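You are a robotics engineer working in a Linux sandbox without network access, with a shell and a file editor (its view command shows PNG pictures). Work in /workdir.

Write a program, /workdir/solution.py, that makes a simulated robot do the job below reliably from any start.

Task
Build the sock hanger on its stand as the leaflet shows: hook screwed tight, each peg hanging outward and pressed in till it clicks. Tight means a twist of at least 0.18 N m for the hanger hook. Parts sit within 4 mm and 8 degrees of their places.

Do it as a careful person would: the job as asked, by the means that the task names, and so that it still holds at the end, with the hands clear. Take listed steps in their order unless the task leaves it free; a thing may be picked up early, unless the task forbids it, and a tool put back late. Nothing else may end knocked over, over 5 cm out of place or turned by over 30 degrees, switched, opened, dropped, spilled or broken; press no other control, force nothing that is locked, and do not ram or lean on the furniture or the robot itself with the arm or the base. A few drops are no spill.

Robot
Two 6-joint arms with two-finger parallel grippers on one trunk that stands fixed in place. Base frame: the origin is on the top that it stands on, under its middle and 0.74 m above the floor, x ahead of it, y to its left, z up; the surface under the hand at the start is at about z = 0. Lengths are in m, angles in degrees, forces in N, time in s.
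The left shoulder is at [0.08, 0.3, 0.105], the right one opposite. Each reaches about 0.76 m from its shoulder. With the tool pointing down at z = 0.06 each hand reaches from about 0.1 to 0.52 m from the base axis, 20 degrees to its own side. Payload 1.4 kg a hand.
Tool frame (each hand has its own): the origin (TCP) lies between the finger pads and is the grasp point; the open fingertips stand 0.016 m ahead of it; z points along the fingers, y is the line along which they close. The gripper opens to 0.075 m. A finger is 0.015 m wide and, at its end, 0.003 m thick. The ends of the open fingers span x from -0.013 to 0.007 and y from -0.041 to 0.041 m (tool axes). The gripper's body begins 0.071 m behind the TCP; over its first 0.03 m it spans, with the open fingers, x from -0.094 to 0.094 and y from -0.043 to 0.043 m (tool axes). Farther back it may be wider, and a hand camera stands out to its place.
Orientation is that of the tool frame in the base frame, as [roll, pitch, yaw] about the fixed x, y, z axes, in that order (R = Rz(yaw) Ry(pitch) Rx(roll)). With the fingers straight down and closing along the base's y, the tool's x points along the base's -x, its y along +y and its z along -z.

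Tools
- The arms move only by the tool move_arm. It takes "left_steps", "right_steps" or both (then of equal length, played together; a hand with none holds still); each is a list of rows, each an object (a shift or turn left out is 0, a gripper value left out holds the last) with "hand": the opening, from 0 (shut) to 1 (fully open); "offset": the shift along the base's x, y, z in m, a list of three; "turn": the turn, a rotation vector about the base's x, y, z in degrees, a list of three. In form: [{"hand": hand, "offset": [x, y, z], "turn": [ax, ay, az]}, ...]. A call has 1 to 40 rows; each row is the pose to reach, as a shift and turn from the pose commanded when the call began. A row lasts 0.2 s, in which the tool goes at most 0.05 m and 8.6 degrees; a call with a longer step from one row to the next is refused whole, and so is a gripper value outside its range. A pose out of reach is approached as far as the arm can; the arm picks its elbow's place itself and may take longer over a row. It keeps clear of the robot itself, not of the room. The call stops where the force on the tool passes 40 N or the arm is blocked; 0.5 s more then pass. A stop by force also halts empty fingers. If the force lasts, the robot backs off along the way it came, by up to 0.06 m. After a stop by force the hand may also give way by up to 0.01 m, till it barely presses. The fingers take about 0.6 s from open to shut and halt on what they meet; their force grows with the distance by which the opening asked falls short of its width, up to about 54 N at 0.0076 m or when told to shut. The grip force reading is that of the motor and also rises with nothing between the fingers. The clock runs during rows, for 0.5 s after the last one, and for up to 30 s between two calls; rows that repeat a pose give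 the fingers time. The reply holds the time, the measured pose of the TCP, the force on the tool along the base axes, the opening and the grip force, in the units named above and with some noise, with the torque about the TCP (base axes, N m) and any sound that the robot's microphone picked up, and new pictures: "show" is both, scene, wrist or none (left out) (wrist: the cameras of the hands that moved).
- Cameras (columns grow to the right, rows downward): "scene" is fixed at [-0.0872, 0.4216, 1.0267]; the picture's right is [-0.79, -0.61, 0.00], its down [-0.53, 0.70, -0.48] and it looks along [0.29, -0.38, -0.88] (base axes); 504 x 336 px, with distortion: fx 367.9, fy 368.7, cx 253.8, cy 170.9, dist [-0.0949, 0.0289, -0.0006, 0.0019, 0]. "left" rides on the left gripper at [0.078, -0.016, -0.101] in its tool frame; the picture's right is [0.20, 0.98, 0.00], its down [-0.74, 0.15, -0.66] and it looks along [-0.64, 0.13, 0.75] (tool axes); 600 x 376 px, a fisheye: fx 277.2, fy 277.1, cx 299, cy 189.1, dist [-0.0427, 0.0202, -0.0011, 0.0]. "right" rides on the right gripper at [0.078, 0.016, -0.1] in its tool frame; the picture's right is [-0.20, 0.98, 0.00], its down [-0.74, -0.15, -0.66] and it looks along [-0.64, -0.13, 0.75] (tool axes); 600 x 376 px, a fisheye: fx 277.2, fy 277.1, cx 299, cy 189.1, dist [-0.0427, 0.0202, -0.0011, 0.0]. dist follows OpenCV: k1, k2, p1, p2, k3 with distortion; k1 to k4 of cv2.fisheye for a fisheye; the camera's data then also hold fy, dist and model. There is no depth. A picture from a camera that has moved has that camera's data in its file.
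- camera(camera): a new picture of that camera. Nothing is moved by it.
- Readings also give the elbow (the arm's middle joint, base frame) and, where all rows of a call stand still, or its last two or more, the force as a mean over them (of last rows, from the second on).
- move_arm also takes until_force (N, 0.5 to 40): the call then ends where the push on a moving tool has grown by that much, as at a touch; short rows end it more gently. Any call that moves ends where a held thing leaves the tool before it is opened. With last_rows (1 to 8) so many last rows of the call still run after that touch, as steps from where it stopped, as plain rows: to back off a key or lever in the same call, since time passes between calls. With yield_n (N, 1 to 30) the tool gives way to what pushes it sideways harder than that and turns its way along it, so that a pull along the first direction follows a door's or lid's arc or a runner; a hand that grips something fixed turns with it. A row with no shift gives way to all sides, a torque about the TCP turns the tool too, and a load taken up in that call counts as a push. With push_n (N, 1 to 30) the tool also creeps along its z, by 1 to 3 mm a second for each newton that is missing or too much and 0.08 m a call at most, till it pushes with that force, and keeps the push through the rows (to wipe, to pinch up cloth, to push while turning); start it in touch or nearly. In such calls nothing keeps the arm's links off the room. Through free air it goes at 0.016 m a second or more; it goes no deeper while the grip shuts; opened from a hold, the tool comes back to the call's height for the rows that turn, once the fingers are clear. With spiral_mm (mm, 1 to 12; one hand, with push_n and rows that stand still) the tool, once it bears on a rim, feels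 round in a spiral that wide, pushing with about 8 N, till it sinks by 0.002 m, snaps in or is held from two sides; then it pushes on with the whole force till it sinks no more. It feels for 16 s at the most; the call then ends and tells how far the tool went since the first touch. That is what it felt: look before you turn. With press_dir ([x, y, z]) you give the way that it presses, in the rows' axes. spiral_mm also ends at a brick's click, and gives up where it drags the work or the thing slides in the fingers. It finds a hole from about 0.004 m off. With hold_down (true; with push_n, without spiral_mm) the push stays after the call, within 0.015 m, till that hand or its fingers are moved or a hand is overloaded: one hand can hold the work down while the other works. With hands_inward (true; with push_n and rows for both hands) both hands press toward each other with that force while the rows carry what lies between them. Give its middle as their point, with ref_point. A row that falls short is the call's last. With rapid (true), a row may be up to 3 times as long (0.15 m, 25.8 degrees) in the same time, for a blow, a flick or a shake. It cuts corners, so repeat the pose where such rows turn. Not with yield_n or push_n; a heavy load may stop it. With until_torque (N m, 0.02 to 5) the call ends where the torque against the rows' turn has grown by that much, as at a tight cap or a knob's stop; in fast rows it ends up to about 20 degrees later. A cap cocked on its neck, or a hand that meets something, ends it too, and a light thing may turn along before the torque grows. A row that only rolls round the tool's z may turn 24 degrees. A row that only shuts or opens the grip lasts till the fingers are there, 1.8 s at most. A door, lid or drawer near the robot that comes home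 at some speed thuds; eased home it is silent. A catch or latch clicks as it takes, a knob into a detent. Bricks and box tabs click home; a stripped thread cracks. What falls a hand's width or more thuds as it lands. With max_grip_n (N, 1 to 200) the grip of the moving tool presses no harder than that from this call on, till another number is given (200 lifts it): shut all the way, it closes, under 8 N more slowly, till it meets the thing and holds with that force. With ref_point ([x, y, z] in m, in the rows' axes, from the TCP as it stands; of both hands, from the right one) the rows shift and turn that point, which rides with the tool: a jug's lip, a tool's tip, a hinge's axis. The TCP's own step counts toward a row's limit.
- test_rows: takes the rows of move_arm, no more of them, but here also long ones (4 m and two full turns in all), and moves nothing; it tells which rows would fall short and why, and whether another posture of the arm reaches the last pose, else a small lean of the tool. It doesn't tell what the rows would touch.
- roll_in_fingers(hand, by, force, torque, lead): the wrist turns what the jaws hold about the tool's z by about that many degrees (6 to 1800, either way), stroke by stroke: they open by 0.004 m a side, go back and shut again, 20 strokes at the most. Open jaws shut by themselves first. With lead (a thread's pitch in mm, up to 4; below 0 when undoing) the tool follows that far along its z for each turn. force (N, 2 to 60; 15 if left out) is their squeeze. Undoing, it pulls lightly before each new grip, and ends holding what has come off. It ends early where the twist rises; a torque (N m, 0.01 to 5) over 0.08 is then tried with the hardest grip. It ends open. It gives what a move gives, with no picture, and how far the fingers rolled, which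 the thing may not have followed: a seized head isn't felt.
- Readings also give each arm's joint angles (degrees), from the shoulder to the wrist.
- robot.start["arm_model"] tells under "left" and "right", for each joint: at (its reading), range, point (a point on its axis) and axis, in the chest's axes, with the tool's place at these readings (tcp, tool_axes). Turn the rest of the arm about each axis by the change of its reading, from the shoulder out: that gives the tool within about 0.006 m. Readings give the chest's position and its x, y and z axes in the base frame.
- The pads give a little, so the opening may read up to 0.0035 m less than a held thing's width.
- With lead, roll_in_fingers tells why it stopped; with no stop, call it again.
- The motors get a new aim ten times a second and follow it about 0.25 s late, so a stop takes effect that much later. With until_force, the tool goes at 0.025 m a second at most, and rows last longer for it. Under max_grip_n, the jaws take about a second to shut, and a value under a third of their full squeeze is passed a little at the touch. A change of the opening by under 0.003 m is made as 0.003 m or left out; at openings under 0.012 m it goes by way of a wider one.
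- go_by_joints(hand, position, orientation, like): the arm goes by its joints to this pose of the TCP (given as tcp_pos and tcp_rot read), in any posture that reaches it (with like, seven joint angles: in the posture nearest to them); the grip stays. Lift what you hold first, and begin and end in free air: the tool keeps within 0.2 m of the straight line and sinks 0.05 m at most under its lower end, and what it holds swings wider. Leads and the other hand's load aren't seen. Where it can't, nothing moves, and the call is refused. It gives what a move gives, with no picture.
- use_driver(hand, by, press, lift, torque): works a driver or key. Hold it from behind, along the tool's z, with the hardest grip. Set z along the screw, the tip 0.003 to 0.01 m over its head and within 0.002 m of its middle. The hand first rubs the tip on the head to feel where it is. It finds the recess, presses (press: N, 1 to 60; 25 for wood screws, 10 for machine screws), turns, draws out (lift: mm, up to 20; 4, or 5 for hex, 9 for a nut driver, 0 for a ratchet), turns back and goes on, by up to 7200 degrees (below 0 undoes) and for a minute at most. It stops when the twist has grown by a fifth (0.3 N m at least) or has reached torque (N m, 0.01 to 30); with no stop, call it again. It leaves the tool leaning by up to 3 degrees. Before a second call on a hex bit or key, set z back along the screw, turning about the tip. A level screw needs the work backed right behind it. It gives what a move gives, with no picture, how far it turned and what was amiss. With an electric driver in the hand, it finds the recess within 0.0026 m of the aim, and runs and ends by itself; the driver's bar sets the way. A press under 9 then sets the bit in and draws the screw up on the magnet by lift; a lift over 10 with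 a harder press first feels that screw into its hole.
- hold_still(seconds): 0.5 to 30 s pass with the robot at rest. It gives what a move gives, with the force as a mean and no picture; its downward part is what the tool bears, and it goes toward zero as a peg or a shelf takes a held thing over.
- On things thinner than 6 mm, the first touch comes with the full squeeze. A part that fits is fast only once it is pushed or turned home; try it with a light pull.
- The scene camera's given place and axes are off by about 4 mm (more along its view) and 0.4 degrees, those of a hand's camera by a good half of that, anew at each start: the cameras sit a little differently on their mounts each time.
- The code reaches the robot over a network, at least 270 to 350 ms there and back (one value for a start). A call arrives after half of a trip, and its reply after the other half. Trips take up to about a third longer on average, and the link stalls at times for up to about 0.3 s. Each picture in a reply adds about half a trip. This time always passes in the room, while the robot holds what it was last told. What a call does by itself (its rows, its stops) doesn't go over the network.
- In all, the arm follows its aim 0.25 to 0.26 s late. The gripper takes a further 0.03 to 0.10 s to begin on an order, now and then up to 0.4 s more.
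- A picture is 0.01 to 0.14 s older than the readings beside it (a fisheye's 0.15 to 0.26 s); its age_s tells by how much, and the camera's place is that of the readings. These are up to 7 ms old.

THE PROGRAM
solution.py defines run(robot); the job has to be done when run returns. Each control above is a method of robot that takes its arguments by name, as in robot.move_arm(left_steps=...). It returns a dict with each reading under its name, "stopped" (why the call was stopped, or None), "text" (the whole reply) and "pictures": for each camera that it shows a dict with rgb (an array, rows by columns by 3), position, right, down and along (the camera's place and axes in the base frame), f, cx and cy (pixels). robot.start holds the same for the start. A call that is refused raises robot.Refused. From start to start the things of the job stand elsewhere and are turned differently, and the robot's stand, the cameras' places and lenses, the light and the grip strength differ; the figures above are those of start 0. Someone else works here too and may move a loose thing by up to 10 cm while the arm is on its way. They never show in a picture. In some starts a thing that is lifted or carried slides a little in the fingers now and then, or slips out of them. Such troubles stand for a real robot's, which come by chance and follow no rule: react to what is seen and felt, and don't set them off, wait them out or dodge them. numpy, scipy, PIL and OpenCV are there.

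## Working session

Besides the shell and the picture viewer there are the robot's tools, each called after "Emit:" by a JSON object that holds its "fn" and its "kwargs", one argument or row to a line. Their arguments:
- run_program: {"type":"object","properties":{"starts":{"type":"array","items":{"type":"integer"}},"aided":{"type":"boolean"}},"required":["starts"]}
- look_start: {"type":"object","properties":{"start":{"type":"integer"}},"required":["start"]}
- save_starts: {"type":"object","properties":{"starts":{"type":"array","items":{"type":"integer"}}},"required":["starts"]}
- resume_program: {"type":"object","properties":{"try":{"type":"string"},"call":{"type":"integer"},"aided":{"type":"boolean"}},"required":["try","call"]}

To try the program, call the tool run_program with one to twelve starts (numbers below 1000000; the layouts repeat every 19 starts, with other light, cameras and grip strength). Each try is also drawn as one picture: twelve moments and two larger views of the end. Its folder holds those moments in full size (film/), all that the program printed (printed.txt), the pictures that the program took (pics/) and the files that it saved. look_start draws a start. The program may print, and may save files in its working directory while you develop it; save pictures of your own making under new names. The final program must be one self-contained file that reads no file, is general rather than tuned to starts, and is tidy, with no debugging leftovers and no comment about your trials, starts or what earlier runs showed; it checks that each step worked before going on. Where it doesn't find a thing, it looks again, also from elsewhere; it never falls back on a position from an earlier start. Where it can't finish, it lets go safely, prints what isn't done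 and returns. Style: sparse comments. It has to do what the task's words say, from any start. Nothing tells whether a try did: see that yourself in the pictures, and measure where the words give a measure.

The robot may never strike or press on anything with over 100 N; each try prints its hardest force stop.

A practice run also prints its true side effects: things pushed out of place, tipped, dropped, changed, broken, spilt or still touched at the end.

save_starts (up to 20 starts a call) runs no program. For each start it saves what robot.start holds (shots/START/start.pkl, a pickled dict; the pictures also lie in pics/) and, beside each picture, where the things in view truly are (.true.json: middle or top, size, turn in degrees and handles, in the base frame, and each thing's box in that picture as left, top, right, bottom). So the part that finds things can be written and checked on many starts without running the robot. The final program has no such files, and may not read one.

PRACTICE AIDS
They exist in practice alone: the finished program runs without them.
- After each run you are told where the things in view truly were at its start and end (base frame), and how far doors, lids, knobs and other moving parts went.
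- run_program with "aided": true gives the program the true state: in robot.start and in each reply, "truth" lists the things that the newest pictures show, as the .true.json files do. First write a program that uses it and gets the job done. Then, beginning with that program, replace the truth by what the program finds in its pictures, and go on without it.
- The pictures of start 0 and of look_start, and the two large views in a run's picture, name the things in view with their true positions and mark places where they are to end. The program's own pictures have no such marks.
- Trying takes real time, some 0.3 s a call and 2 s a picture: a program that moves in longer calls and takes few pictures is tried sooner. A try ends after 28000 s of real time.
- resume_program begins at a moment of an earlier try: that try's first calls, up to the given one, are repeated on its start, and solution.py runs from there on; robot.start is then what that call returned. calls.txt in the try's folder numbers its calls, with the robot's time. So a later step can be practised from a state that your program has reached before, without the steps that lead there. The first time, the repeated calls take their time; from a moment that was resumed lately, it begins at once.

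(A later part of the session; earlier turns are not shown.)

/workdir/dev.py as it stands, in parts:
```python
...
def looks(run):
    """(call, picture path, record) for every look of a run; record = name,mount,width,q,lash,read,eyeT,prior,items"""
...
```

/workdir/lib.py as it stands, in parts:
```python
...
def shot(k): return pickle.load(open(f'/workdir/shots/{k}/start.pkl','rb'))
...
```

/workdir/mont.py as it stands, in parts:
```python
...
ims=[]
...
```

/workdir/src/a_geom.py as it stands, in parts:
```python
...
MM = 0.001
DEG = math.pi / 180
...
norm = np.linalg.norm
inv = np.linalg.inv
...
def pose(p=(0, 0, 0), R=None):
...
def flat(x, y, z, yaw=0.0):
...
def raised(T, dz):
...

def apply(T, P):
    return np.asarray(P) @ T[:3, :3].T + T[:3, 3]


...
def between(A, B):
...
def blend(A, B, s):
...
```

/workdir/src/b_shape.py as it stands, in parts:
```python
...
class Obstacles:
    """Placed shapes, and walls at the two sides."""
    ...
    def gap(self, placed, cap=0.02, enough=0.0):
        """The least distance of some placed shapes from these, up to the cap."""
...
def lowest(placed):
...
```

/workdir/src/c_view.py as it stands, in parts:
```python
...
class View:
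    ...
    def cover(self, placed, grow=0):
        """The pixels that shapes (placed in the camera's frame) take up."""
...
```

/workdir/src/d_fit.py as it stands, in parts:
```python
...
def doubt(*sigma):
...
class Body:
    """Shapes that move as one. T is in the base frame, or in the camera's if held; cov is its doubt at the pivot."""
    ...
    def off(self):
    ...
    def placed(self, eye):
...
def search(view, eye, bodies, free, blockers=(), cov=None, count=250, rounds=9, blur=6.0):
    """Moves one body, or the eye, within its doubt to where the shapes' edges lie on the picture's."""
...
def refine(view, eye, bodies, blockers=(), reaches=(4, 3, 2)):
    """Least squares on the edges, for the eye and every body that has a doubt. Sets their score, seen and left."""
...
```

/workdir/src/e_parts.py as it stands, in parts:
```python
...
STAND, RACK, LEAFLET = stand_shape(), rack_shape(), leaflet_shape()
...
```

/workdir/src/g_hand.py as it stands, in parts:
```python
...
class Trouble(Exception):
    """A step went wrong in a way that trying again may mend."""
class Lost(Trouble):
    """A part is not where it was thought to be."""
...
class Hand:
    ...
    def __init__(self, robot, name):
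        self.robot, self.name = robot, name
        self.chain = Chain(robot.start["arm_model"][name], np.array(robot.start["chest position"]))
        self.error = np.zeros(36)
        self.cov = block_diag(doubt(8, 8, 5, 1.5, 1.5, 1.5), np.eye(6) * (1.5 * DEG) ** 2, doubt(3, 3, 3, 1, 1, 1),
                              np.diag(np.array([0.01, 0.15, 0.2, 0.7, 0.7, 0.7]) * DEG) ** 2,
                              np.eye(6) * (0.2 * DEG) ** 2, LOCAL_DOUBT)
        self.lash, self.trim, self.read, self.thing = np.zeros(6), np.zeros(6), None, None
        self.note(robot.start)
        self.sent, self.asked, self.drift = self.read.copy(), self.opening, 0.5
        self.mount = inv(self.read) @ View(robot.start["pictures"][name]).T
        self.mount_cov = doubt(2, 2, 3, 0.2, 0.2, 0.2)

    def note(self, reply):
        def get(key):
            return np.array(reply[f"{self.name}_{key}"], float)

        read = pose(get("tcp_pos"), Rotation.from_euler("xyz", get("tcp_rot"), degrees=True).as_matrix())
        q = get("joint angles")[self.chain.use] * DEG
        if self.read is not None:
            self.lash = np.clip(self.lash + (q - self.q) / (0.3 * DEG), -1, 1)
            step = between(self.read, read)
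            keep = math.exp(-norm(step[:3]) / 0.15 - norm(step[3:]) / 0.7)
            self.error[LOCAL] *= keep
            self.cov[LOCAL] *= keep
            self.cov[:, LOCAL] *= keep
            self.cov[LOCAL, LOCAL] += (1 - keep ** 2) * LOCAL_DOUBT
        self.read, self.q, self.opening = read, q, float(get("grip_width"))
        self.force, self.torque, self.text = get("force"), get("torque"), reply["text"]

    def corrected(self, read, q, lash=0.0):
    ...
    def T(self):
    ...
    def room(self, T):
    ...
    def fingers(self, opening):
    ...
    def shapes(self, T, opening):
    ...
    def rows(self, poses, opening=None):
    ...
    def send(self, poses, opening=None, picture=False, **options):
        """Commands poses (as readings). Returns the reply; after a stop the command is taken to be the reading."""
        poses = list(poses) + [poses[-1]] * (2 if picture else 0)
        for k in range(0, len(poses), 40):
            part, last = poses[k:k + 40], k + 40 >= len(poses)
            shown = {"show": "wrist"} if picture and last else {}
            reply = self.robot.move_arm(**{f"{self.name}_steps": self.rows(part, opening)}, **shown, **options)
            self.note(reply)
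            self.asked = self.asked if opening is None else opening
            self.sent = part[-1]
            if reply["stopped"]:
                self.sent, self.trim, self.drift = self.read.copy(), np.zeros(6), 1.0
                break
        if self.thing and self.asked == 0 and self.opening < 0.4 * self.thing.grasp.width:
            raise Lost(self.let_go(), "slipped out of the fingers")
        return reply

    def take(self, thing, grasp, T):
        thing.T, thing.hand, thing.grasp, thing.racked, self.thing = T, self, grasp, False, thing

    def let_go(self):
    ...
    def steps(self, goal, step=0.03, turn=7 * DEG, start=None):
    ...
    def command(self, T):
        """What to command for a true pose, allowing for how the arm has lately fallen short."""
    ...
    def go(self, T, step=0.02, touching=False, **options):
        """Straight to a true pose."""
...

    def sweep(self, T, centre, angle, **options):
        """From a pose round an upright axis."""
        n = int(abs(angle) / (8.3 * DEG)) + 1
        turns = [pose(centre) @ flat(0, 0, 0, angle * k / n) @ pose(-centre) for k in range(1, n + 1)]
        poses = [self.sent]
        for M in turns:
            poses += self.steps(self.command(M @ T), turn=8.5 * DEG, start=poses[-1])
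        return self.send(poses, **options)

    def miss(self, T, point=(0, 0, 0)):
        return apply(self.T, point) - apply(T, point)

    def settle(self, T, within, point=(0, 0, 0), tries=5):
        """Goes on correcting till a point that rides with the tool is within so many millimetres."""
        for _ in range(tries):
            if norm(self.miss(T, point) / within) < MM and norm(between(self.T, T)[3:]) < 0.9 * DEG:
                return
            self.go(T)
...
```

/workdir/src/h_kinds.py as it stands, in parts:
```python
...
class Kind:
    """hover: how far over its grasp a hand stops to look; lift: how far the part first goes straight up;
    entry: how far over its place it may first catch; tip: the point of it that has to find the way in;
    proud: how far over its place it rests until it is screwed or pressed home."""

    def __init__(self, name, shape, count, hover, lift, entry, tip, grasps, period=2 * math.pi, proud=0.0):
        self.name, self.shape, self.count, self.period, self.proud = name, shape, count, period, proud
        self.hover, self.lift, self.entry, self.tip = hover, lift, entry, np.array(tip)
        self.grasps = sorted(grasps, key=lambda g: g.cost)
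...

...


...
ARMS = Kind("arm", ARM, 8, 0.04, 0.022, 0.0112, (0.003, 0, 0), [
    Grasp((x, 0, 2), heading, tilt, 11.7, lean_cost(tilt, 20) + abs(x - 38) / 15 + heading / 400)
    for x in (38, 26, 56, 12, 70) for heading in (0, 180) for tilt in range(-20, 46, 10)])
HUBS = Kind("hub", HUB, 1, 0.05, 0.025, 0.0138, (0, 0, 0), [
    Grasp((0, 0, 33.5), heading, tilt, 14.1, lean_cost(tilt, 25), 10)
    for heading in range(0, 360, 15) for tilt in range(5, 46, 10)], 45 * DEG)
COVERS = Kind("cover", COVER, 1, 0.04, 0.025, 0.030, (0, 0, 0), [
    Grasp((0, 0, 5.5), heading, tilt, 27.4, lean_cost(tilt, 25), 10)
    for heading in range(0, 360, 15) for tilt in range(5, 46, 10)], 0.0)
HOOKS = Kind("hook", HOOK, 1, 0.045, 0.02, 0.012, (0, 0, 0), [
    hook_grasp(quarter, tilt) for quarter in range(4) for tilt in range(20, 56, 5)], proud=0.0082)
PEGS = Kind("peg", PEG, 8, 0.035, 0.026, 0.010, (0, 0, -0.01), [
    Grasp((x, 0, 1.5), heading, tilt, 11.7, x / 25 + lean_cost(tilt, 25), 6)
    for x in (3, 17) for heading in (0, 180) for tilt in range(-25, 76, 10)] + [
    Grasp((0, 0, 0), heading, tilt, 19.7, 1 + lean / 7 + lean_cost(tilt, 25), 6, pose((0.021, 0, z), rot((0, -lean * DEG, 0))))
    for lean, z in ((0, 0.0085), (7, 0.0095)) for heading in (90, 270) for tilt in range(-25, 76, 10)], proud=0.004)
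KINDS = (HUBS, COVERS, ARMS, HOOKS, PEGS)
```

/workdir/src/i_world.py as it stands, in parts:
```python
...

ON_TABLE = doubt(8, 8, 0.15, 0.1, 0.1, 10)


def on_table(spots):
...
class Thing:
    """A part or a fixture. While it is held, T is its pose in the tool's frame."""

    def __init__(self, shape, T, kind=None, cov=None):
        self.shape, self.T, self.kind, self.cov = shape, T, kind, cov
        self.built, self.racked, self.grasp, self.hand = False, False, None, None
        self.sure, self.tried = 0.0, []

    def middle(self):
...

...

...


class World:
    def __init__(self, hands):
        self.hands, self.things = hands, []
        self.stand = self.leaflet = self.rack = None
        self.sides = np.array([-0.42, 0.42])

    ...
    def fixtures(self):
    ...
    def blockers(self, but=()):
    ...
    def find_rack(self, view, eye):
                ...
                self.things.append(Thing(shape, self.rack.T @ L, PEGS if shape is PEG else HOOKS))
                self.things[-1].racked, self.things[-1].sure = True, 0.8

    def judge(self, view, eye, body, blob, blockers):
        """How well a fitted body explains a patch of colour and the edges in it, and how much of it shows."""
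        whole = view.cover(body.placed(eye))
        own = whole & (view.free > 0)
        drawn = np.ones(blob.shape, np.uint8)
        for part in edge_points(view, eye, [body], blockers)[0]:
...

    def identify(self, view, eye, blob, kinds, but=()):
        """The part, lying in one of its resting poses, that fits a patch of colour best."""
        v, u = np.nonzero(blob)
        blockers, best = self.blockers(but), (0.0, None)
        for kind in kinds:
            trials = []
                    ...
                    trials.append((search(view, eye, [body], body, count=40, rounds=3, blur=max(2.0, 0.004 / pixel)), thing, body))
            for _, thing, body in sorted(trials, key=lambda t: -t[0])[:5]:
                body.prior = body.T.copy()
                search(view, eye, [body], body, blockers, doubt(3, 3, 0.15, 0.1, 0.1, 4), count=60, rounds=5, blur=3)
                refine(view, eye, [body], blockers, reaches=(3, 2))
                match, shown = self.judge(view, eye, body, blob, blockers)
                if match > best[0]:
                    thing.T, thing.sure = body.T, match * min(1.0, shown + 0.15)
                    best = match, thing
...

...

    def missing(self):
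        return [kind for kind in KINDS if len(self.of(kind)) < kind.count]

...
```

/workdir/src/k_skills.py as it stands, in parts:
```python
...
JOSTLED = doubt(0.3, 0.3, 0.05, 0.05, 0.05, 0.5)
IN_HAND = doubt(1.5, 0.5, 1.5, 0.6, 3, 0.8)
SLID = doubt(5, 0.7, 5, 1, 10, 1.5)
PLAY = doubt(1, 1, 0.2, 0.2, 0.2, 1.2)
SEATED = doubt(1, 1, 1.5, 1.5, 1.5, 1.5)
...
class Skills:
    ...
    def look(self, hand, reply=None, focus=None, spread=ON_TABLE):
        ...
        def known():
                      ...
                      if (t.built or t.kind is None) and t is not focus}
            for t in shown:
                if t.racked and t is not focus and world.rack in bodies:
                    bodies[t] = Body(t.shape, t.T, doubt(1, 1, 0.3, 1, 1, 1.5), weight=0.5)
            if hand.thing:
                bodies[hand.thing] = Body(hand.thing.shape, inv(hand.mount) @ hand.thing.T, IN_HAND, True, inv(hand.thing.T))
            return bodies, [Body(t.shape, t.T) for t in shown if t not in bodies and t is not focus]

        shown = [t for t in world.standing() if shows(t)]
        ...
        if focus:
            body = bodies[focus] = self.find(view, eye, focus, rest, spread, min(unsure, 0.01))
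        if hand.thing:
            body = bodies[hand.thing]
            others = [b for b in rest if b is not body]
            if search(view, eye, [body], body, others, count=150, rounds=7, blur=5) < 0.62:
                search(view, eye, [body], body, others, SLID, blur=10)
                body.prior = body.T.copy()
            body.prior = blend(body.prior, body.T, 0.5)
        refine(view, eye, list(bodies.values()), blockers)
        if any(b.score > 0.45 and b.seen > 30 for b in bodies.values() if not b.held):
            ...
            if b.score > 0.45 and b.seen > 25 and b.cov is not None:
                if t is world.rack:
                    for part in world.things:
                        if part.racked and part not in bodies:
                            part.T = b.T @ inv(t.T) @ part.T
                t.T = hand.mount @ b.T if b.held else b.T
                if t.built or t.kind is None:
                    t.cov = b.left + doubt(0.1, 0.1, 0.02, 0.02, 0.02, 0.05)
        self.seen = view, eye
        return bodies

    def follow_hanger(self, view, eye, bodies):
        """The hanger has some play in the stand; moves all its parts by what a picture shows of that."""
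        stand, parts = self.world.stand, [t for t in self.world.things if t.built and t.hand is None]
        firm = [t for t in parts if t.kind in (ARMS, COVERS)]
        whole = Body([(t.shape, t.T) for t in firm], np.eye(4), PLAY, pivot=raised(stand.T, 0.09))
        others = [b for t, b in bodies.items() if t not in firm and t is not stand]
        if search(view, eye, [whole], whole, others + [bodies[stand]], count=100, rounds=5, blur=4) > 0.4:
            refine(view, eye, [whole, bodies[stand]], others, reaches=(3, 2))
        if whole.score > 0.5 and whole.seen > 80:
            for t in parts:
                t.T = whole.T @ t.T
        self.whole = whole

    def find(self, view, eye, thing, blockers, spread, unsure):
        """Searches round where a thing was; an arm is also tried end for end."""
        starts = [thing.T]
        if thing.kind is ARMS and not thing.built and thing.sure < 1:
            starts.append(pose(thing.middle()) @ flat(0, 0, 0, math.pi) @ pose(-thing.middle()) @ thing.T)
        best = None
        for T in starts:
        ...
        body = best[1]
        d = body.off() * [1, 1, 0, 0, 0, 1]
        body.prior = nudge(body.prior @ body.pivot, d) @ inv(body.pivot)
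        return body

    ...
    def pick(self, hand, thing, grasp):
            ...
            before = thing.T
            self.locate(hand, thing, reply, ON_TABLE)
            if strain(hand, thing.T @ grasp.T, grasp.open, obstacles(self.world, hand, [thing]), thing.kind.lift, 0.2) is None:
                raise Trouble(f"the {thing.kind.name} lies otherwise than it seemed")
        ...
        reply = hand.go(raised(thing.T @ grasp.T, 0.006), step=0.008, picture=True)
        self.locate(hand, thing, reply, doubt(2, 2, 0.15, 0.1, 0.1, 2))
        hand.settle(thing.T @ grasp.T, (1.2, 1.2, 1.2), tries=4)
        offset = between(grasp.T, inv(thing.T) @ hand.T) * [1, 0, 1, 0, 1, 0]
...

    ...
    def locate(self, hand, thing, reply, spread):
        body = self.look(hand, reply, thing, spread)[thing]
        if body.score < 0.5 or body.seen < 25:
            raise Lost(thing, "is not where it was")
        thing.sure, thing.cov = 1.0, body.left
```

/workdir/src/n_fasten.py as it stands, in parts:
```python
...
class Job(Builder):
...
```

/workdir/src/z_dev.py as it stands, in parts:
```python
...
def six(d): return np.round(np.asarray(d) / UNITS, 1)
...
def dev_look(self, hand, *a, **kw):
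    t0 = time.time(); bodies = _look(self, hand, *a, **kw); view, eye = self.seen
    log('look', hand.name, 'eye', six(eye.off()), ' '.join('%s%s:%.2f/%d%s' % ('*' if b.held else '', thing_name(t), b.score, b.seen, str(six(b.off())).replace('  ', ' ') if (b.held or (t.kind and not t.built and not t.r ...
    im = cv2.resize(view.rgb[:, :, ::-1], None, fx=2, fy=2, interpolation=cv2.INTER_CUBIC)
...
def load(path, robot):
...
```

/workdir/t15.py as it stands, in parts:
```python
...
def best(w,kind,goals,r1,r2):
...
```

```bash
cd /workdir && cp -r src old/src4 && python3 - <<'EOF'
import re
def sub(path, old, new, count=1):
    s=open(path).read()
    assert s.count(old)>=1, (path, old)
    if count==1: assert s.count(old)==1, (path, old, s.count(old))
    open(path,'w').write(s.replace(old,new))

# ---- hand
g='src/g_hand.py'
sub(g,'''        self.lash, self.trim, self.read, self.thing = np.zeros(6), np.zeros(6), None, None
''','''        self.lash, self.trim, self.read, self.thing, self.snaps = np.zeros(6), np.zeros(6), None, None, 0
''')
sub(g,'''        self.force, self.torque, self.text = get("force"), get("torque"), reply["text"]
''','''        self.force, self.torque = get("force"), get("torque")
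        self.snaps += any("heard" in line and ("snap" in line or "click" in line) for line in reply["text"].splitlines())
''')
sub(g,'''            reply = self.robot.move_arm(**{f"{self.name}_steps": self.rows(part, opening)}, **shown, **options)
''','''            try:
                reply = self.robot.move_arm(**{f"{self.name}_steps": self.rows(part, opening)}, **shown, **options)
            except self.robot.Refused as refusal:
                raise Trouble(f"a move was refused: {refusal}") from None
''')
sub(g,'''        thing.T, thing.hand, thing.grasp, thing.racked, self.thing = T, self, grasp, False, thing
''','''        thing.T, thing.taken, thing.hand, thing.grasp, self.thing = T, T, self, grasp, thing
''')
sub(g,'''    def sweep(self, T, centre, angle, **options):
        """From a pose round an upright axis."""
        n = int(abs(angle) / (8.3 * DEG)) + 1
        turns = [pose(centre) @ flat(0, 0, 0, angle * k / n) @ pose(-centre) for k in range(1, n + 1)]
        poses = [self.sent]
        for M in turns:
            poses += self.steps(self.command(M @ T), turn=8.5 * DEG, start=poses[-1])
        return self.send(poses, **options)
''','''    def sweep(self, T, centre, angle, **options):
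        """From a pose round an upright axis."""
        n = int(abs(angle) / (8.3 * DEG)) + 1
        poses = [self.sent]
        for k in range(1, n + 1):
            poses += self.steps(self.command(swung(T, centre, angle * k / n)), turn=8.5 * DEG, start=poses[-1])
        return self.send(poses, **options)

    def bear(self, T, force):
        """From a touch at T, pushes down harder step by step till something snaps in, gives way, or takes the force."""
        depth, snaps = 0.008, self.snaps
        while depth < 0.11 and self.room(raised(T, -depth)) > 0:
            stopped = self.go(raised(T, -depth), 0.004, True)["stopped"]
            if stopped or self.snaps > snaps or self.force[2] > force or norm(self.miss(T) / (5, 5, 8)) > MM:
                break
            depth += min(0.012, 4.5 * depth / max(self.force[2], 1.0))
''')
sub('src/a_geom.py','''def apply(T, P):''','''def swung(T, centre, angle):
    return pose(centre) @ flat(0, 0, 0, angle) @ pose(-centre) @ T


def apply(T, P):''')

# ---- kinds
h='src/h_kinds.py'
sub(h,'''    proud: how far over its place it rests until it is screwed or pressed home."""

    def __init__(self, name, shape, count, hover, lift, entry, tip, grasps, period=2 * math.pi, proud=0.0):
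        self.name, self.shape, self.count, self.period, self.proud = name, shape, count, period, proud
''','''    proud: how far over its place it rests until it is screwed or pressed home; held: its doubt in the fingers."""

    def __init__(self, name, shape, count, hover, lift, entry, tip, grasps, period=2 * math.pi, proud=0.0,
                 held=doubt(1.5, 0.5, 1.5, 0.6, 3, 0.8)):
        self.name, self.shape, self.count, self.period, self.proud, self.held = name, shape, count, period, proud, held
''')
sub(h,'''for tilt in range(-25, 76, 10)], proud=0.004)
KINDS = (HUBS, COVERS, ARMS, HOOKS, PEGS)''','''for tilt in range(-25, 76, 10)],
    proud=0.0035, held=doubt(0.6, 0.25, 0.6, 0.3, 1.0, 0.3))
KINDS = (HUBS, ARMS, COVERS, HOOKS, PEGS)''')

# ---- world
w='src/i_world.py'
sub(w,'''ON_TABLE = doubt(8, 8, 0.15, 0.1, 0.1, 10)
''','''ON_TABLE = doubt(8, 8, 0.15, 0.1, 0.1, 10)
ASKEW = doubt(4, 4, 4, 7, 7, 7)
''')
sub(w,'''    """A part or a fixture. While it is held, T is its pose in the tool's frame."""
''','''    """A part or a fixture. While it is held, T is its pose in the tool's frame; racked is its pose in the rack's."""
''')
sub(w,'''        self.built, self.racked, self.grasp, self.hand = False, False, None, None
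        self.sure, self.tried = 0.0, []
''','''        self.racked = self.taken = self.grasp = self.hand = None
        self.built = self.fast = self.askew = False
        self.sure, self.tried = 0.0, []
''')
sub(w,'''        self.hands, self.things = hands, []
''','''        self.hands, self.things, self.lost = hands, [], []
''')
sub(w,'''self.things[-1].racked, self.things[-1].sure = True, 0.8''','''self.things[-1].racked, self.things[-1].sure = L, 0.8''')
sub(w,'''        own = whole & (view.free > 0)
''','''        own = whole & (view.free > 0) & (blob | ~view.cover([p for b in blockers for p in b.placed(eye)], 2))
''')
sub(w,'''        """The part, lying in one of its resting poses, that fits a patch of colour best."""
''','''        """The part that fits a patch of colour best, resting on the table or lying askew near where one was lost."""
''')
sub(w,'''            for _, thing, body in sorted(trials, key=lambda t: -t[0])[:5]:
                body.prior = body.T.copy()
                search(view, eye, [body], body, blockers, doubt(3, 3, 0.15, 0.1, 0.1, 4), count=60, rounds=5, blur=3)
                refine(view, eye, [body], blockers, reaches=(3, 2))
                match, shown = self.judge(view, eye, body, blob, blockers)
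                if match > best[0]:
''','''            trials = sorted(trials, key=lambda t: -t[0])[:5]
            for old in self.lost if view.fisheye else ():
                if old.kind is kind and view.cover([(kind.shape, inv(eye.T) @ old.T)], 8)[blob].any():
                    for _ in range(4):
                        thing = Thing(kind.shape, old.T, kind)
                        body, thing.askew = thing.body(ASKEW), True
                        trials.append((search(view, eye, [body], body, blockers, blur=8), thing, body))
            for _, thing, body in trials:
                body.prior = body.T.copy()
                search(view, eye, [body], body, blockers, 0.15 * body.cov, count=60, rounds=5, blur=3)
                refine(view, eye, [body], blockers, reaches=(3, 2))
                match, shown = self.judge(view, eye, body, blob, blockers)
                if thing.askew:
                    match -= 0.03 + max(0.0, -0.003 - lowest([(kind.shape, body.T)])) / 0.01
                elif view.fisheye and solid.gap([(kind.shape, body.T)], 0.001, -0.003) < -0.003:
                    match -= 0.2
                if match > best[0]:
''')
sub(w,'''        blockers, best = self.blockers(but), (0.0, None)
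''','''        blockers, best, solid = self.blockers(but), (0.0, None), Obstacles((t.shape, t.T) for t in self.fixtures())
''')
sub(w,'''    def missing(self):
''','''    def lose(self, thing):
        self.things.remove(thing)
        self.lost = self.lost[-3:] + [thing]

    def missing(self):
''')

# ---- skills
k='src/k_skills.py'
sub(k,'''IN_HAND = doubt(1.5, 0.5, 1.5, 0.6, 3, 0.8)
SLID = doubt(5, 0.7, 5, 1, 10, 1.5)
''','''SLID = doubt(5, 0.1, 5, 0.1, 10, 0.1)
''')
sub(k,'''            for t in shown:
                if t.racked and t is not focus and world.rack in bodies:
                    bodies[t] = Body(t.shape, t.T, doubt(1, 1, 0.3, 1, 1, 1.5), weight=0.5)
            if hand.thing:
                bodies[hand.thing] = Body(hand.thing.shape, inv(hand.mount) @ hand.thing.T, IN_HAND, True, inv(hand.thing.T))
            return bodies, [Body(t.shape, t.T) for t in shown if t not in bodies and t is not focus]
''','''            racked = [t for t in shown if t.racked is not None and t is not focus and world.rack in bodies]
            for t in racked:
                bodies[world.rack].shapes.append((t.shape, t.racked))
            if hand.thing:
                bodies[hand.thing] = self.held_body(hand, hand.thing.taken)
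            return bodies, [Body(t.shape, t.T) for t in shown if t not in bodies and t is not focus and t not in racked]
''')
sub(k,'''            body = bodies[focus] = self.find(view, eye, focus, rest, spread, min(unsure, 0.01))
        if hand.thing:
            body = bodies[hand.thing]
            others = [b for b in rest if b is not body]
            if search(view, eye, [body], body, others, count=150, rounds=7, blur=5) < 0.62:
                search(view, eye, [body], body, others, SLID, blur=10)
                body.prior = body.T.copy()
            body.prior = blend(body.prior, body.T, 0.5)
''','''            bodies[focus] = self.find(view, eye, focus, rest, spread, min(unsure, 0.01))
        if hand.thing:
            bodies[hand.thing] = self.follow_held(view, Body([], eye.T), hand, [b for b in rest if not b.held])
''')
sub(k,'''                if t is world.rack:
                    for part in world.things:
                        if part.racked and part not in bodies:
                            part.T = b.T @ inv(t.T) @ part.T
                t.T = hand.mount @ b.T if b.held else b.T
                if t.built or t.kind is None:
                    t.cov = b.left + doubt(0.1, 0.1, 0.02, 0.02, 0.02, 0.05)
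        self.seen = view, eye
        return bodies
''','''                t.T = hand.mount @ b.T if b.held else b.T
                if t.built or t.kind is None:
                    t.cov = b.left + doubt(0.1, 0.1, 0.02, 0.02, 0.02, 0.05)
        for t in world.things:
            if t.racked is not None and t is not focus:
                t.T = world.rack.T @ t.racked
        self.seen = view, eye
        return bodies

    def held_body(self, hand, T):
        return Body(hand.thing.shape, inv(hand.mount) @ T, hand.thing.kind.held, True, inv(T))

    def follow_held(self, view, eye, hand, others):
        """The held part as it was taken, unless the picture fits clearly better with it slid between the fingers."""
        body, slid = self.held_body(hand, hand.thing.taken), self.held_body(hand, hand.thing.T)
        search(view, eye, [body], body, others, count=100, rounds=5, blur=4)
        refine(view, eye, [body], others, reaches=(3, 2))
        search(view, eye, [slid], slid, others, SLID, blur=10)
        slid = self.held_body(hand, hand.mount @ slid.T)
        refine(view, eye, [slid], others, reaches=(3, 2))
        if slid.score > max(0.45, body.score + 0.06) and slid.seen > 0.7 * body.seen:
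            hand.thing.taken = hand.mount @ slid.T
            return slid
        return body
''')
sub(k,'''        self.whole = whole
''','')
sub(k,'''            starts.append(pose(thing.middle()) @ flat(0, 0, 0, math.pi) @ pose(-thing.middle()) @ thing.T)
''','''            starts.append(swung(thing.T, thing.middle(), math.pi))
''')
sub(k,'''        d = body.off() * [1, 1, 0, 0, 0, 1]
''','''        d = body.off() * (1 if spread is ASKEW else np.array([1, 1, 0, 0, 0, 1]))
''')
sub(k,'''            self.locate(hand, thing, reply, ON_TABLE)
''','''            self.locate(hand, thing, reply, ASKEW if thing.askew else ON_TABLE)
''')
sub(k,'''        self.locate(hand, thing, reply, doubt(2, 2, 0.15, 0.1, 0.1, 2))
''','''        self.locate(hand, thing, reply, SEATED if thing.askew else doubt(2, 2, 0.15, 0.1, 0.1, 2))
''')
sub(k,'''        if body.score < 0.5 or body.seen < 25:
            raise Lost(thing, "is not where it was")
        thing.sure, thing.cov = 1.0, body.left
''','''        if body.score < 0.5 or body.seen < 25:
            raise Lost(thing, "is not where it was")
        thing.sure, thing.cov, thing.racked = 1.0, body.left, None
''')
EOF
cat > t32.py <<'EOF'
# gain of the slide search on pictures without a slide
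from dev import *
class R: pass
for run,k,ck in (('015_start20',1,None),('015_start21',2,None)):
    r=R(); r.start=shot(k); job=Job(r); last=None
    SH={'arm':ARMS,'hub':HUBS,'cover':COVERS,'hook':HOOKS,'peg':PEGS}; FX={'stand':STAND,'rack':RACK,'leaf':LEAFLET}
    taken=None
    for n,path,d in looks(run):
        name,mount,width,q,lash,read,eyeT,prior,items=d
        held=[i for i in items if i[2]]
        if not held: taken=None; continue
        hand=job.hands[name=='right']; hand.mount=mount; hand.opening=width; hand.thing=None
        p=json.load(open(path[:-4]+'.json')); p['rgb']=cv2.imread(path)[:,:,::-1].copy()
        view=hand.view({'pictures':{name:p}})
        kind=SH[held[0][0]]; t=Thing(kind.shape,mount@held[0][1],kind)
        if taken is None: taken=t.T
        t.taken=taken; t.T=taken; hand.thing=t
        others=[Body(SH[i[0]].shape if i[0] in SH else FX[i[0]],i[1]) for i in items if not i[2]]
        eye=Body([],eyeT); t0=time.time()
        body, slid = job.held_body(hand, t.taken), job.held_body(hand, t.T)
        search(view, eye, [body], body, others, count=100, rounds=5, blur=4)
        refine(view, eye, [body], others, reaches=(3, 2))
        search(view, eye, [slid], slid, others, SLID, blur=10)
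        slid = job.held_body(hand, hand.mount @ slid.T)
        refine(view, eye, [slid], others, reaches=(3, 2))
        if kind is PEGS or slid.score-body.score>0.02: print(run,n,kind.name,'%.2f/%d'%(body.score,body.seen),six(body.off()),'slid %+.2f/%d'%(slid.score-body.score,slid.seen),six(between(body.prior@body.pivot,slid.T@body.pivot)),'%.2fs'%(time.time()-t0))
EOF
sed -i "/follow_hanger/d" src/z_dev.py; sed -i "s/not t.racked/t.racked is None/" src/z_dev.py; python3 t32.py
```

```text
015_start20 191 hook 0.65/171 [ 0.3  0.1 -0.1  0.  -0.5 -0.1] slid +0.03/169 [-0.   0.1  0.1  0.1 -0.1 -0.1] 0.14s
015_start20 264 peg 0.64/244 [-0.  -0.  -0.1 -0.1  0.  -0. ] slid -0.01/246 [-0.3 -0.1  0.6 -0.1  0.2 -0. ] 0.17s
015_start20 265 peg 0.62/245 [ 0.  -0.  -0.1 -0.  -0.1 -0.1] slid +0.00/249 [ 0.8  0.1  0.2  0.1 -1.  -0.1] 0.17s
015_start20 268 peg 0.67/245 [ 0.   0.  -0.  -0.  -0.  -0.1] slid +0.00/246 [-0.3 -0.1  0.6 -0.   0.2 -0. ] 0.16s
015_start20 269 peg 0.64/245 [ 0.  -0.  -0.1 -0.  -0.  -0. ] slid -0.00/245 [-0.1 -0.1  0.2 -0.   0.   0. ] 0.16s
015_start20 270 peg 0.65/245 [ 0.  -0.  -0.1 -0.  -0.1 -0.1] slid +0.02/250 [ 0.7 -0.   0.5  0.1 -1.  -0.1] 0.16s
015_start20 272 peg 0.65/245 [ 0.1 -0.  -0.2 -0.1  0.  -0. ] slid +0.00/250 [ 1.   0.   0.1  0.  -1.1  0. ] 0.15s
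015_start20 273 peg 0.67/244 [-0.  -0.1 -0.2 -0.   0.  -0. ] slid +0.01/245 [ 0.6  0.1 -1.1  0.1 -0.5  0.1] 0.13s
015_start20 277 peg 0.64/244 [-0.1 -0.1 -0.2  0.1  0.1 -0. ] slid +0.01/244 [-0.1 -0.  -0.1  0.1  0.  -0.1] 0.14s
015_start20 278 peg 0.65/246 [ 0.  -0.1 -0.1  0.  -0.1 -0.1] slid +0.01/247 [ 0.8 -0.   0.   0.1 -1.  -0. ] 0.15s
015_start20 279 peg 0.67/245 [ 0.  -0.  -0.1  0.  -0.1 -0.1] slid +0.00/248 [ 1.1  0.1 -0.4  0.2 -1.3 -0.1] 0.15s
015_start20 281 peg 0.69/244 [-0.1 -0.  -0.2 -0.1  0.1 -0. ] slid +0.00/244 [ 0.1 -0.  -0.5 -0.   0.  -0. ] 0.15s
015_start20 282 peg 0.68/245 [ 0.  -0.   0.  -0.  -0.1 -0.1] slid +0.00/245 [ 0.5  0.1 -1.   0.  -0.5 -0. ] 0.16s
015_start20 288 peg 0.64/245 [ 0.1 -0.1 -0.1  0.  -0.1 -0.1] slid -0.00/245 [ 0.3 -0.  -0.7  0.  -0.3 -0.1] 0.15s
015_start20 289 peg 0.60/244 [ 0.1 -0.1 -0.2  0.  -0.1 -0.1] slid +0.02/244 [ 0.5  0.  -1.6  0.1 -0.4  0. ] 0.15s
015_start20 290 peg 0.62/244 [ 0.  -0.1 -0.2 -0.  -0.  -0.1] slid +0.01/250 [ 0.4 -0.2  1.1  0.1 -0.6 -0.1] 0.14s
015_start20 292 peg 0.65/245 [ 0.  -0.1 -0.1  0.  -0.1 -0.1] slid +0.00/247 [ 0.7 -0.  -0.2  0.1 -0.9 -0. ] 0.15s
015_start20 293 peg 0.67/246 [ 0.  -0.  -0.   0.1 -0.1 -0.1] slid +0.01/249 [ 0.9  0.   0.1  0.3 -1.1 -0.1] 0.15s
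015_start20 296 peg 0.65/245 [ 0.  -0.  -0.   0.2 -0.1 -0.1] slid -0.01/245 [ 0.2 -0.  -0.4  0.2 -0.2 -0.1] 0.15s
015_start20 297 peg 0.67/244 [-0.  -0.1 -0.1  0.   0.  -0.1] slid -0.00/254 [ 1.4 -0.1  0.5  0.2 -1.8 -0.1] 0.15s
015_start20 298 peg 0.66/244 [-0.  -0.1 -0.1  0.1 -0.  -0.1] slid +0.01/245 [ 0.3 -0.  -0.7  0.1 -0.3 -0.1] 0.17s
015_start20 299 peg 0.66/244 [-0.  -0.1 -0.1  0.  -0.  -0.1] slid -0.00/244 [ 0.2 -0.1 -1.1  0.1 -0.2 -0. ] 0.16s
015_start20 302 peg 0.67/142 [-0.1 -0.1 -0.3  0.1  0.1 -0.1] slid -0.01/144 [-0.7 -0.2  0.7  0.2 -0.3 -0.1] 0.12s
015_start21 52 arm 0.67/53 [-0.2 -0.1 -0.1 -0.1  0.3 -0.1] slid +0.04/54 [-0.4 -0.1  0.1 -0.2  0.2 -0.1] 0.09s
015_start21 53 arm 0.64/43 [ 0.   0.6 -0.8  0.2  0.6  0.7] slid +0.09/34 [-0.3  0.1  1.  -0.1 -0.3 -0.1] 0.08s
015_start21 116 arm 0.80/120 [ 0.3  0.2  0.3  0.2 -0.9  0. ] slid +0.03/120 [ 0.2  0.2  0.3  0.2 -0.9  0. ] 0.11s
015_start21 156 arm 0.71/136 [ 0.   0.1 -0.1  0.1  0.  -0.1] slid +0.02/135 [-0.   0.1 -0.   0.2  0.  -0.1] 0.12s
015_start21 256 peg 0.56/333 [-0.  -0.   0.  -0.   0.1 -0. ] slid +0.00/334 [ 0.3 -0.   0.2 -0.1 -0.8  0.1] 0.15s
015_start21 257 peg 0.56/333 [-0.  -0.   0.1 -0.  -0.3 -0. ] slid +0.00/334 [-0.2  0.   0.6 -0.1 -0.3  0. ] 0.15s
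015_start21 261 peg 0.54/333 [ 0.   0.  -0.   0.  -0.2 -0. ] slid -0.00/334 [-0.2  0.1  0.5  0.  -0.3  0. ] 0.15s
015_start21 262 peg 0.54/332 [-0.   0.   0.1 -0.  -0.2  0. ] slid +0.00/334 [ 0.   0.   0.4 -0.1 -0.5  0.1] 0.15s
015_start21 264 peg 0.54/333 [-0.1  0.   0.1 -0.1  0.   0. ] slid +0.01/334 [-0.1  0.   0.5 -0.1 -0.2  0.1] 0.14s
015_start21 265 peg 0.54/333 [-0.   0.   0.1 -0.1 -0.3  0. ] slid +0.00/331 [ 0.6  0.  -0.1 -0.1 -1.7  0.1] 0.15s
015_start21 269 peg 0.54/331 [ 0.   0.  -0.  -0.  -0.4 -0. ] slid +0.01/331 [ 0.7  0.  -0.  -0.1 -2.2  0.1] 0.14s
015_start21 270 peg 0.55/331 [-0.  -0.  -0.  -0.  -0.2 -0. ] slid +0.00/331 [ 0.8 -0.  -0.1 -0.1 -2.2  0.1] 0.14s
015_start21 272 peg 0.55/333 [-0.1  0.  -0.  -0.1  0.   0. ] slid +0.00/334 [ 0.1 -0.   0.  -0.1 -0.3  0. ] 0.15s
015_start21 273 peg 0.54/332 [-0.  -0.  -0.  -0.1 -0.2  0. ] slid +0.00/333 [ 0.2  0.   0.1 -0.1 -0.8  0. ] 0.14s
015_start21 279 peg 0.54/332 [-0.1 -0.  -0.1 -0.   0.2  0. ] slid +0.02/330 [ 1.1 -0.  -0.1 -0.2 -3.   0.1] 0.15s
015_start21 280 peg 0.55/331 [-0.1  0.  -0.  -0.1 -0.2  0. ] slid +0.01/332 [ 0.4  0.   0.1 -0.2 -1.5  0.1] 0.15s
015_start21 282 peg 0.55/333 [-0.1 -0.  -0.1 -0.1  0.   0.1] slid +0.01/333 [ 0.4 -0.  -0.1 -0.2 -0.7  0.1] 0.15s
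015_start21 283 peg 0.55/331 [-0.1 -0.   0.1 -0.1 -0.1  0.1] slid -0.01/332 [ 0.2 -0.   0.3 -0.2 -1.1  0.1] 0.15s
015_start21 285 peg 0.55/333 [-0.   0.  -0.1 -0.1 -0.4  0. ] slid +0.01/333 [ 0.2  0.   0.2 -0.1 -1.1  0.1] 0.15s
015_start21 286 peg 0.56/333 [-0.   0.  -0.1 -0.1 -0.3  0. ] slid -0.00/333 [ 0.1  0.   0.2 -0.1 -0.8  0.1] 0.14s
015_start21 289 peg 0.57/146 [-0.4  0.   0.1 -0.1 -0.1  0.1] slid -0.14/167 [ 2.6  0.2  0.4 -0.1 -9.4  0. ] 0.13s
015_start21 305 peg 0.54/244 [ 0.1 -0.  -0.2  0.  -0.   0.1] slid +0.02/244 [ 0.1 -0.  -0.1  0.  -0.1  0.1] 0.15s
015_start21 306 peg 0.51/244 [ 0.1 -0.1 -0.2  0.  -0.   0. ] slid +0.02/244 [ 0.5 -0.1 -0.9 -0.  -0.4 -0. ] 0.15s
015_start21 307 peg 0.54/244 [ 0.1 -0.  -0.2  0.   0.   0. ] slid -0.01/244 [-0.1  0.   0.1  0.1  0.2  0.1] 0.15s
015_start21 308 peg 0.56/244 [ 0.1 -0.  -0.2  0.  -0.   0. ] slid +0.02/244 [ 0.7 -0.1 -1.2 -0.  -0.5 -0.1] 0.16s
015_start21 309 peg 0.56/244 [ 0.   0.  -0.2  0.  -0.   0. ] slid -0.02/251 [ 1.3 -0.1 -0.2 -0.2 -1.5 -0.1] 0.17s
015_start21 310 peg 0.58/244 [ 0.1  0.  -0.2  0.1 -0.   0. ] slid -0.04/252 [ 0.7  0.   1.3 -0.  -1.1  0.1] 0.17s
015_start21 311 peg 0.58/244 [ 0.   0.  -0.2  0.  -0.   0. ] slid -0.00/244 [ 0.3 -0.  -0.6  0.  -0.2 -0.1] 0.16s
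015_start21 312 peg 0.57/244 [ 0.   0.  -0.2  0.   0.   0. ] slid -0.00/244 [ 0.   0.  -0.1  0.  -0.   0. ] 0.15s
015_start21 313 peg 0.56/244 [ 0.   0.  -0.2  0.1 -0.   0. ] slid +0.01/244 [ 0.3 -0.  -0.5  0.  -0.2  0. ] 0.17s
015_start21 325 peg 0.50/199 [ 0.1 -0.  -0.1 -0.  -0.1  0. ] slid +0.00/199 [ 0.2 -0.  -0.3 -0.  -0.1 -0. ] 0.16s
015_start21 326 peg 0.50/197 [ 0.1 -0.  -0.1  0.1 -0.1  0.1] slid -0.07/235 [ 5.2 -0.2  6.5 -0.3 -7.2 -0.1] 0.16s
015_start21 327 peg 0.56/199 [ 0.  -0.1 -0.1 -0.  -0.1  0. ] slid -0.03/199 [-1.1  0.1  1.6  0.   0.7  0.1] 0.17s
015_start21 328 peg 0.57/199 [ 0.1 -0.1 -0.1  0.  -0.1  0.1] slid -0.08/221 [ 3.2 -0.2  4.6 -0.2 -4.8  0. ] 0.15s
015_start21 329 peg 0.55/199 [ 0.  -0.1 -0.1 -0.  -0.2  0. ] slid -0.03/198 [-1.1  0.1  1.8 -0.   0.4  0.1] 0.14s
015_start21 340 peg 0.53/318 [-0.   0.  -0.   0.1  0.1 -0. ] slid -0.01/316 [ 0.2  0.1  0.3  0.  -0.7  0. ] 0.14s
015_start21 341 peg 0.52/319 [ 0.1 -0.  -0.2  0.1  0.3  0. ] slid -0.00/319 [-0.2  0.   0.3  0.1  0.4 -0. ] 0.12s
015_start21 345 peg 0.51/307 [ 0.2 -0.  -0.1  0.2  0.2 -0.1] slid -0.01/308 [ 0.4  0.   0.5  0.1 -0.6  0. ] 0.13s
015_start21 346 peg 0.55/302 [ 0.3  0.  -0.1  0.2  0.2 -0.1] slid -0.01/304 [ 0.3  0.   0.2  0.1 -0.2 -0.1] 0.12s
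015_start21 347 peg 0.55/302 [ 0.3 -0.  -0.1  0.2  0.1 -0.1] slid -0.02/302 [ 0.1  0.   0.9  0.  -0.2  0. ] 0.11s
015_start21 348 peg 0.55/302 [ 0.3 -0.  -0.1  0.1  0.2 -0.1] slid -0.03/304 [-0.6  0.1  2.1 -0.   0.2  0.1] 0.11s
```

```bash
cd /workdir && grep -E 'look' runs/015_start21/printed.txt | grep -oE '^\[[0-9]+\]|[* ](peg|hook|hub|cover|arm):[0-9.]+/[0-9]+\[' | tr '\n' ' ' | sed 's/\[\([0-9]\)/\n\1/g' | grep -E 'peg' | grep -v '\*' | head -50 | tr '\n' ';'; echo; python3 mont.py /tmp/a.png 2 0.7 0 runs/015_start21/ov/0252_left.jpg runs/015_start21/ov/0261_left.jpg runs/015_start21/ov/0309_left.jpg runs/015_start21/ov/0316_left.jpg; ls runs/015_start21/ov | sed -n '300,330p' | tr '\n' ' '
```

```text
294]  peg:0.59/127[ ;316]  peg:0.65/326[ ;317]  peg:0.61/324[ ;319]  peg:0.54/320[ ;332]  peg:0.55/316[ ;351]  peg:0.63/355[ ;352]  peg:0.25/291[ ;357]  peg:0.36/291[ ;374]  peg:0.34/293[ ;379]  peg:0.35/291[ ;384]  peg:0.36/291[ ;389]  peg:0.33/291[ ;394]  peg:0.35/290[ ;399]  peg:0.36/291[ ;
0348_left.jpg 0351.pkl 0351_left.jpg 0352.pkl 0352_left.jpg 0353.pkl 0353_left.jpg 0354.pkl 0354_left.jpg 0356.pkl 0356_left.jpg 0357.pkl 0357_left.jpg 0358.pkl 0358_left.jpg 0359.pkl 0359_left.jpg 0361.pkl 0361_left.jpg 0362.pkl 0362_left.jpg 0372.pkl 0372_left.jpg 0373.pkl 0373_left.jpg 0374.pkl 0374_left.jpg 0375.pkl 0375_left.jpg 0376.pkl 0376_left.jpg 
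```

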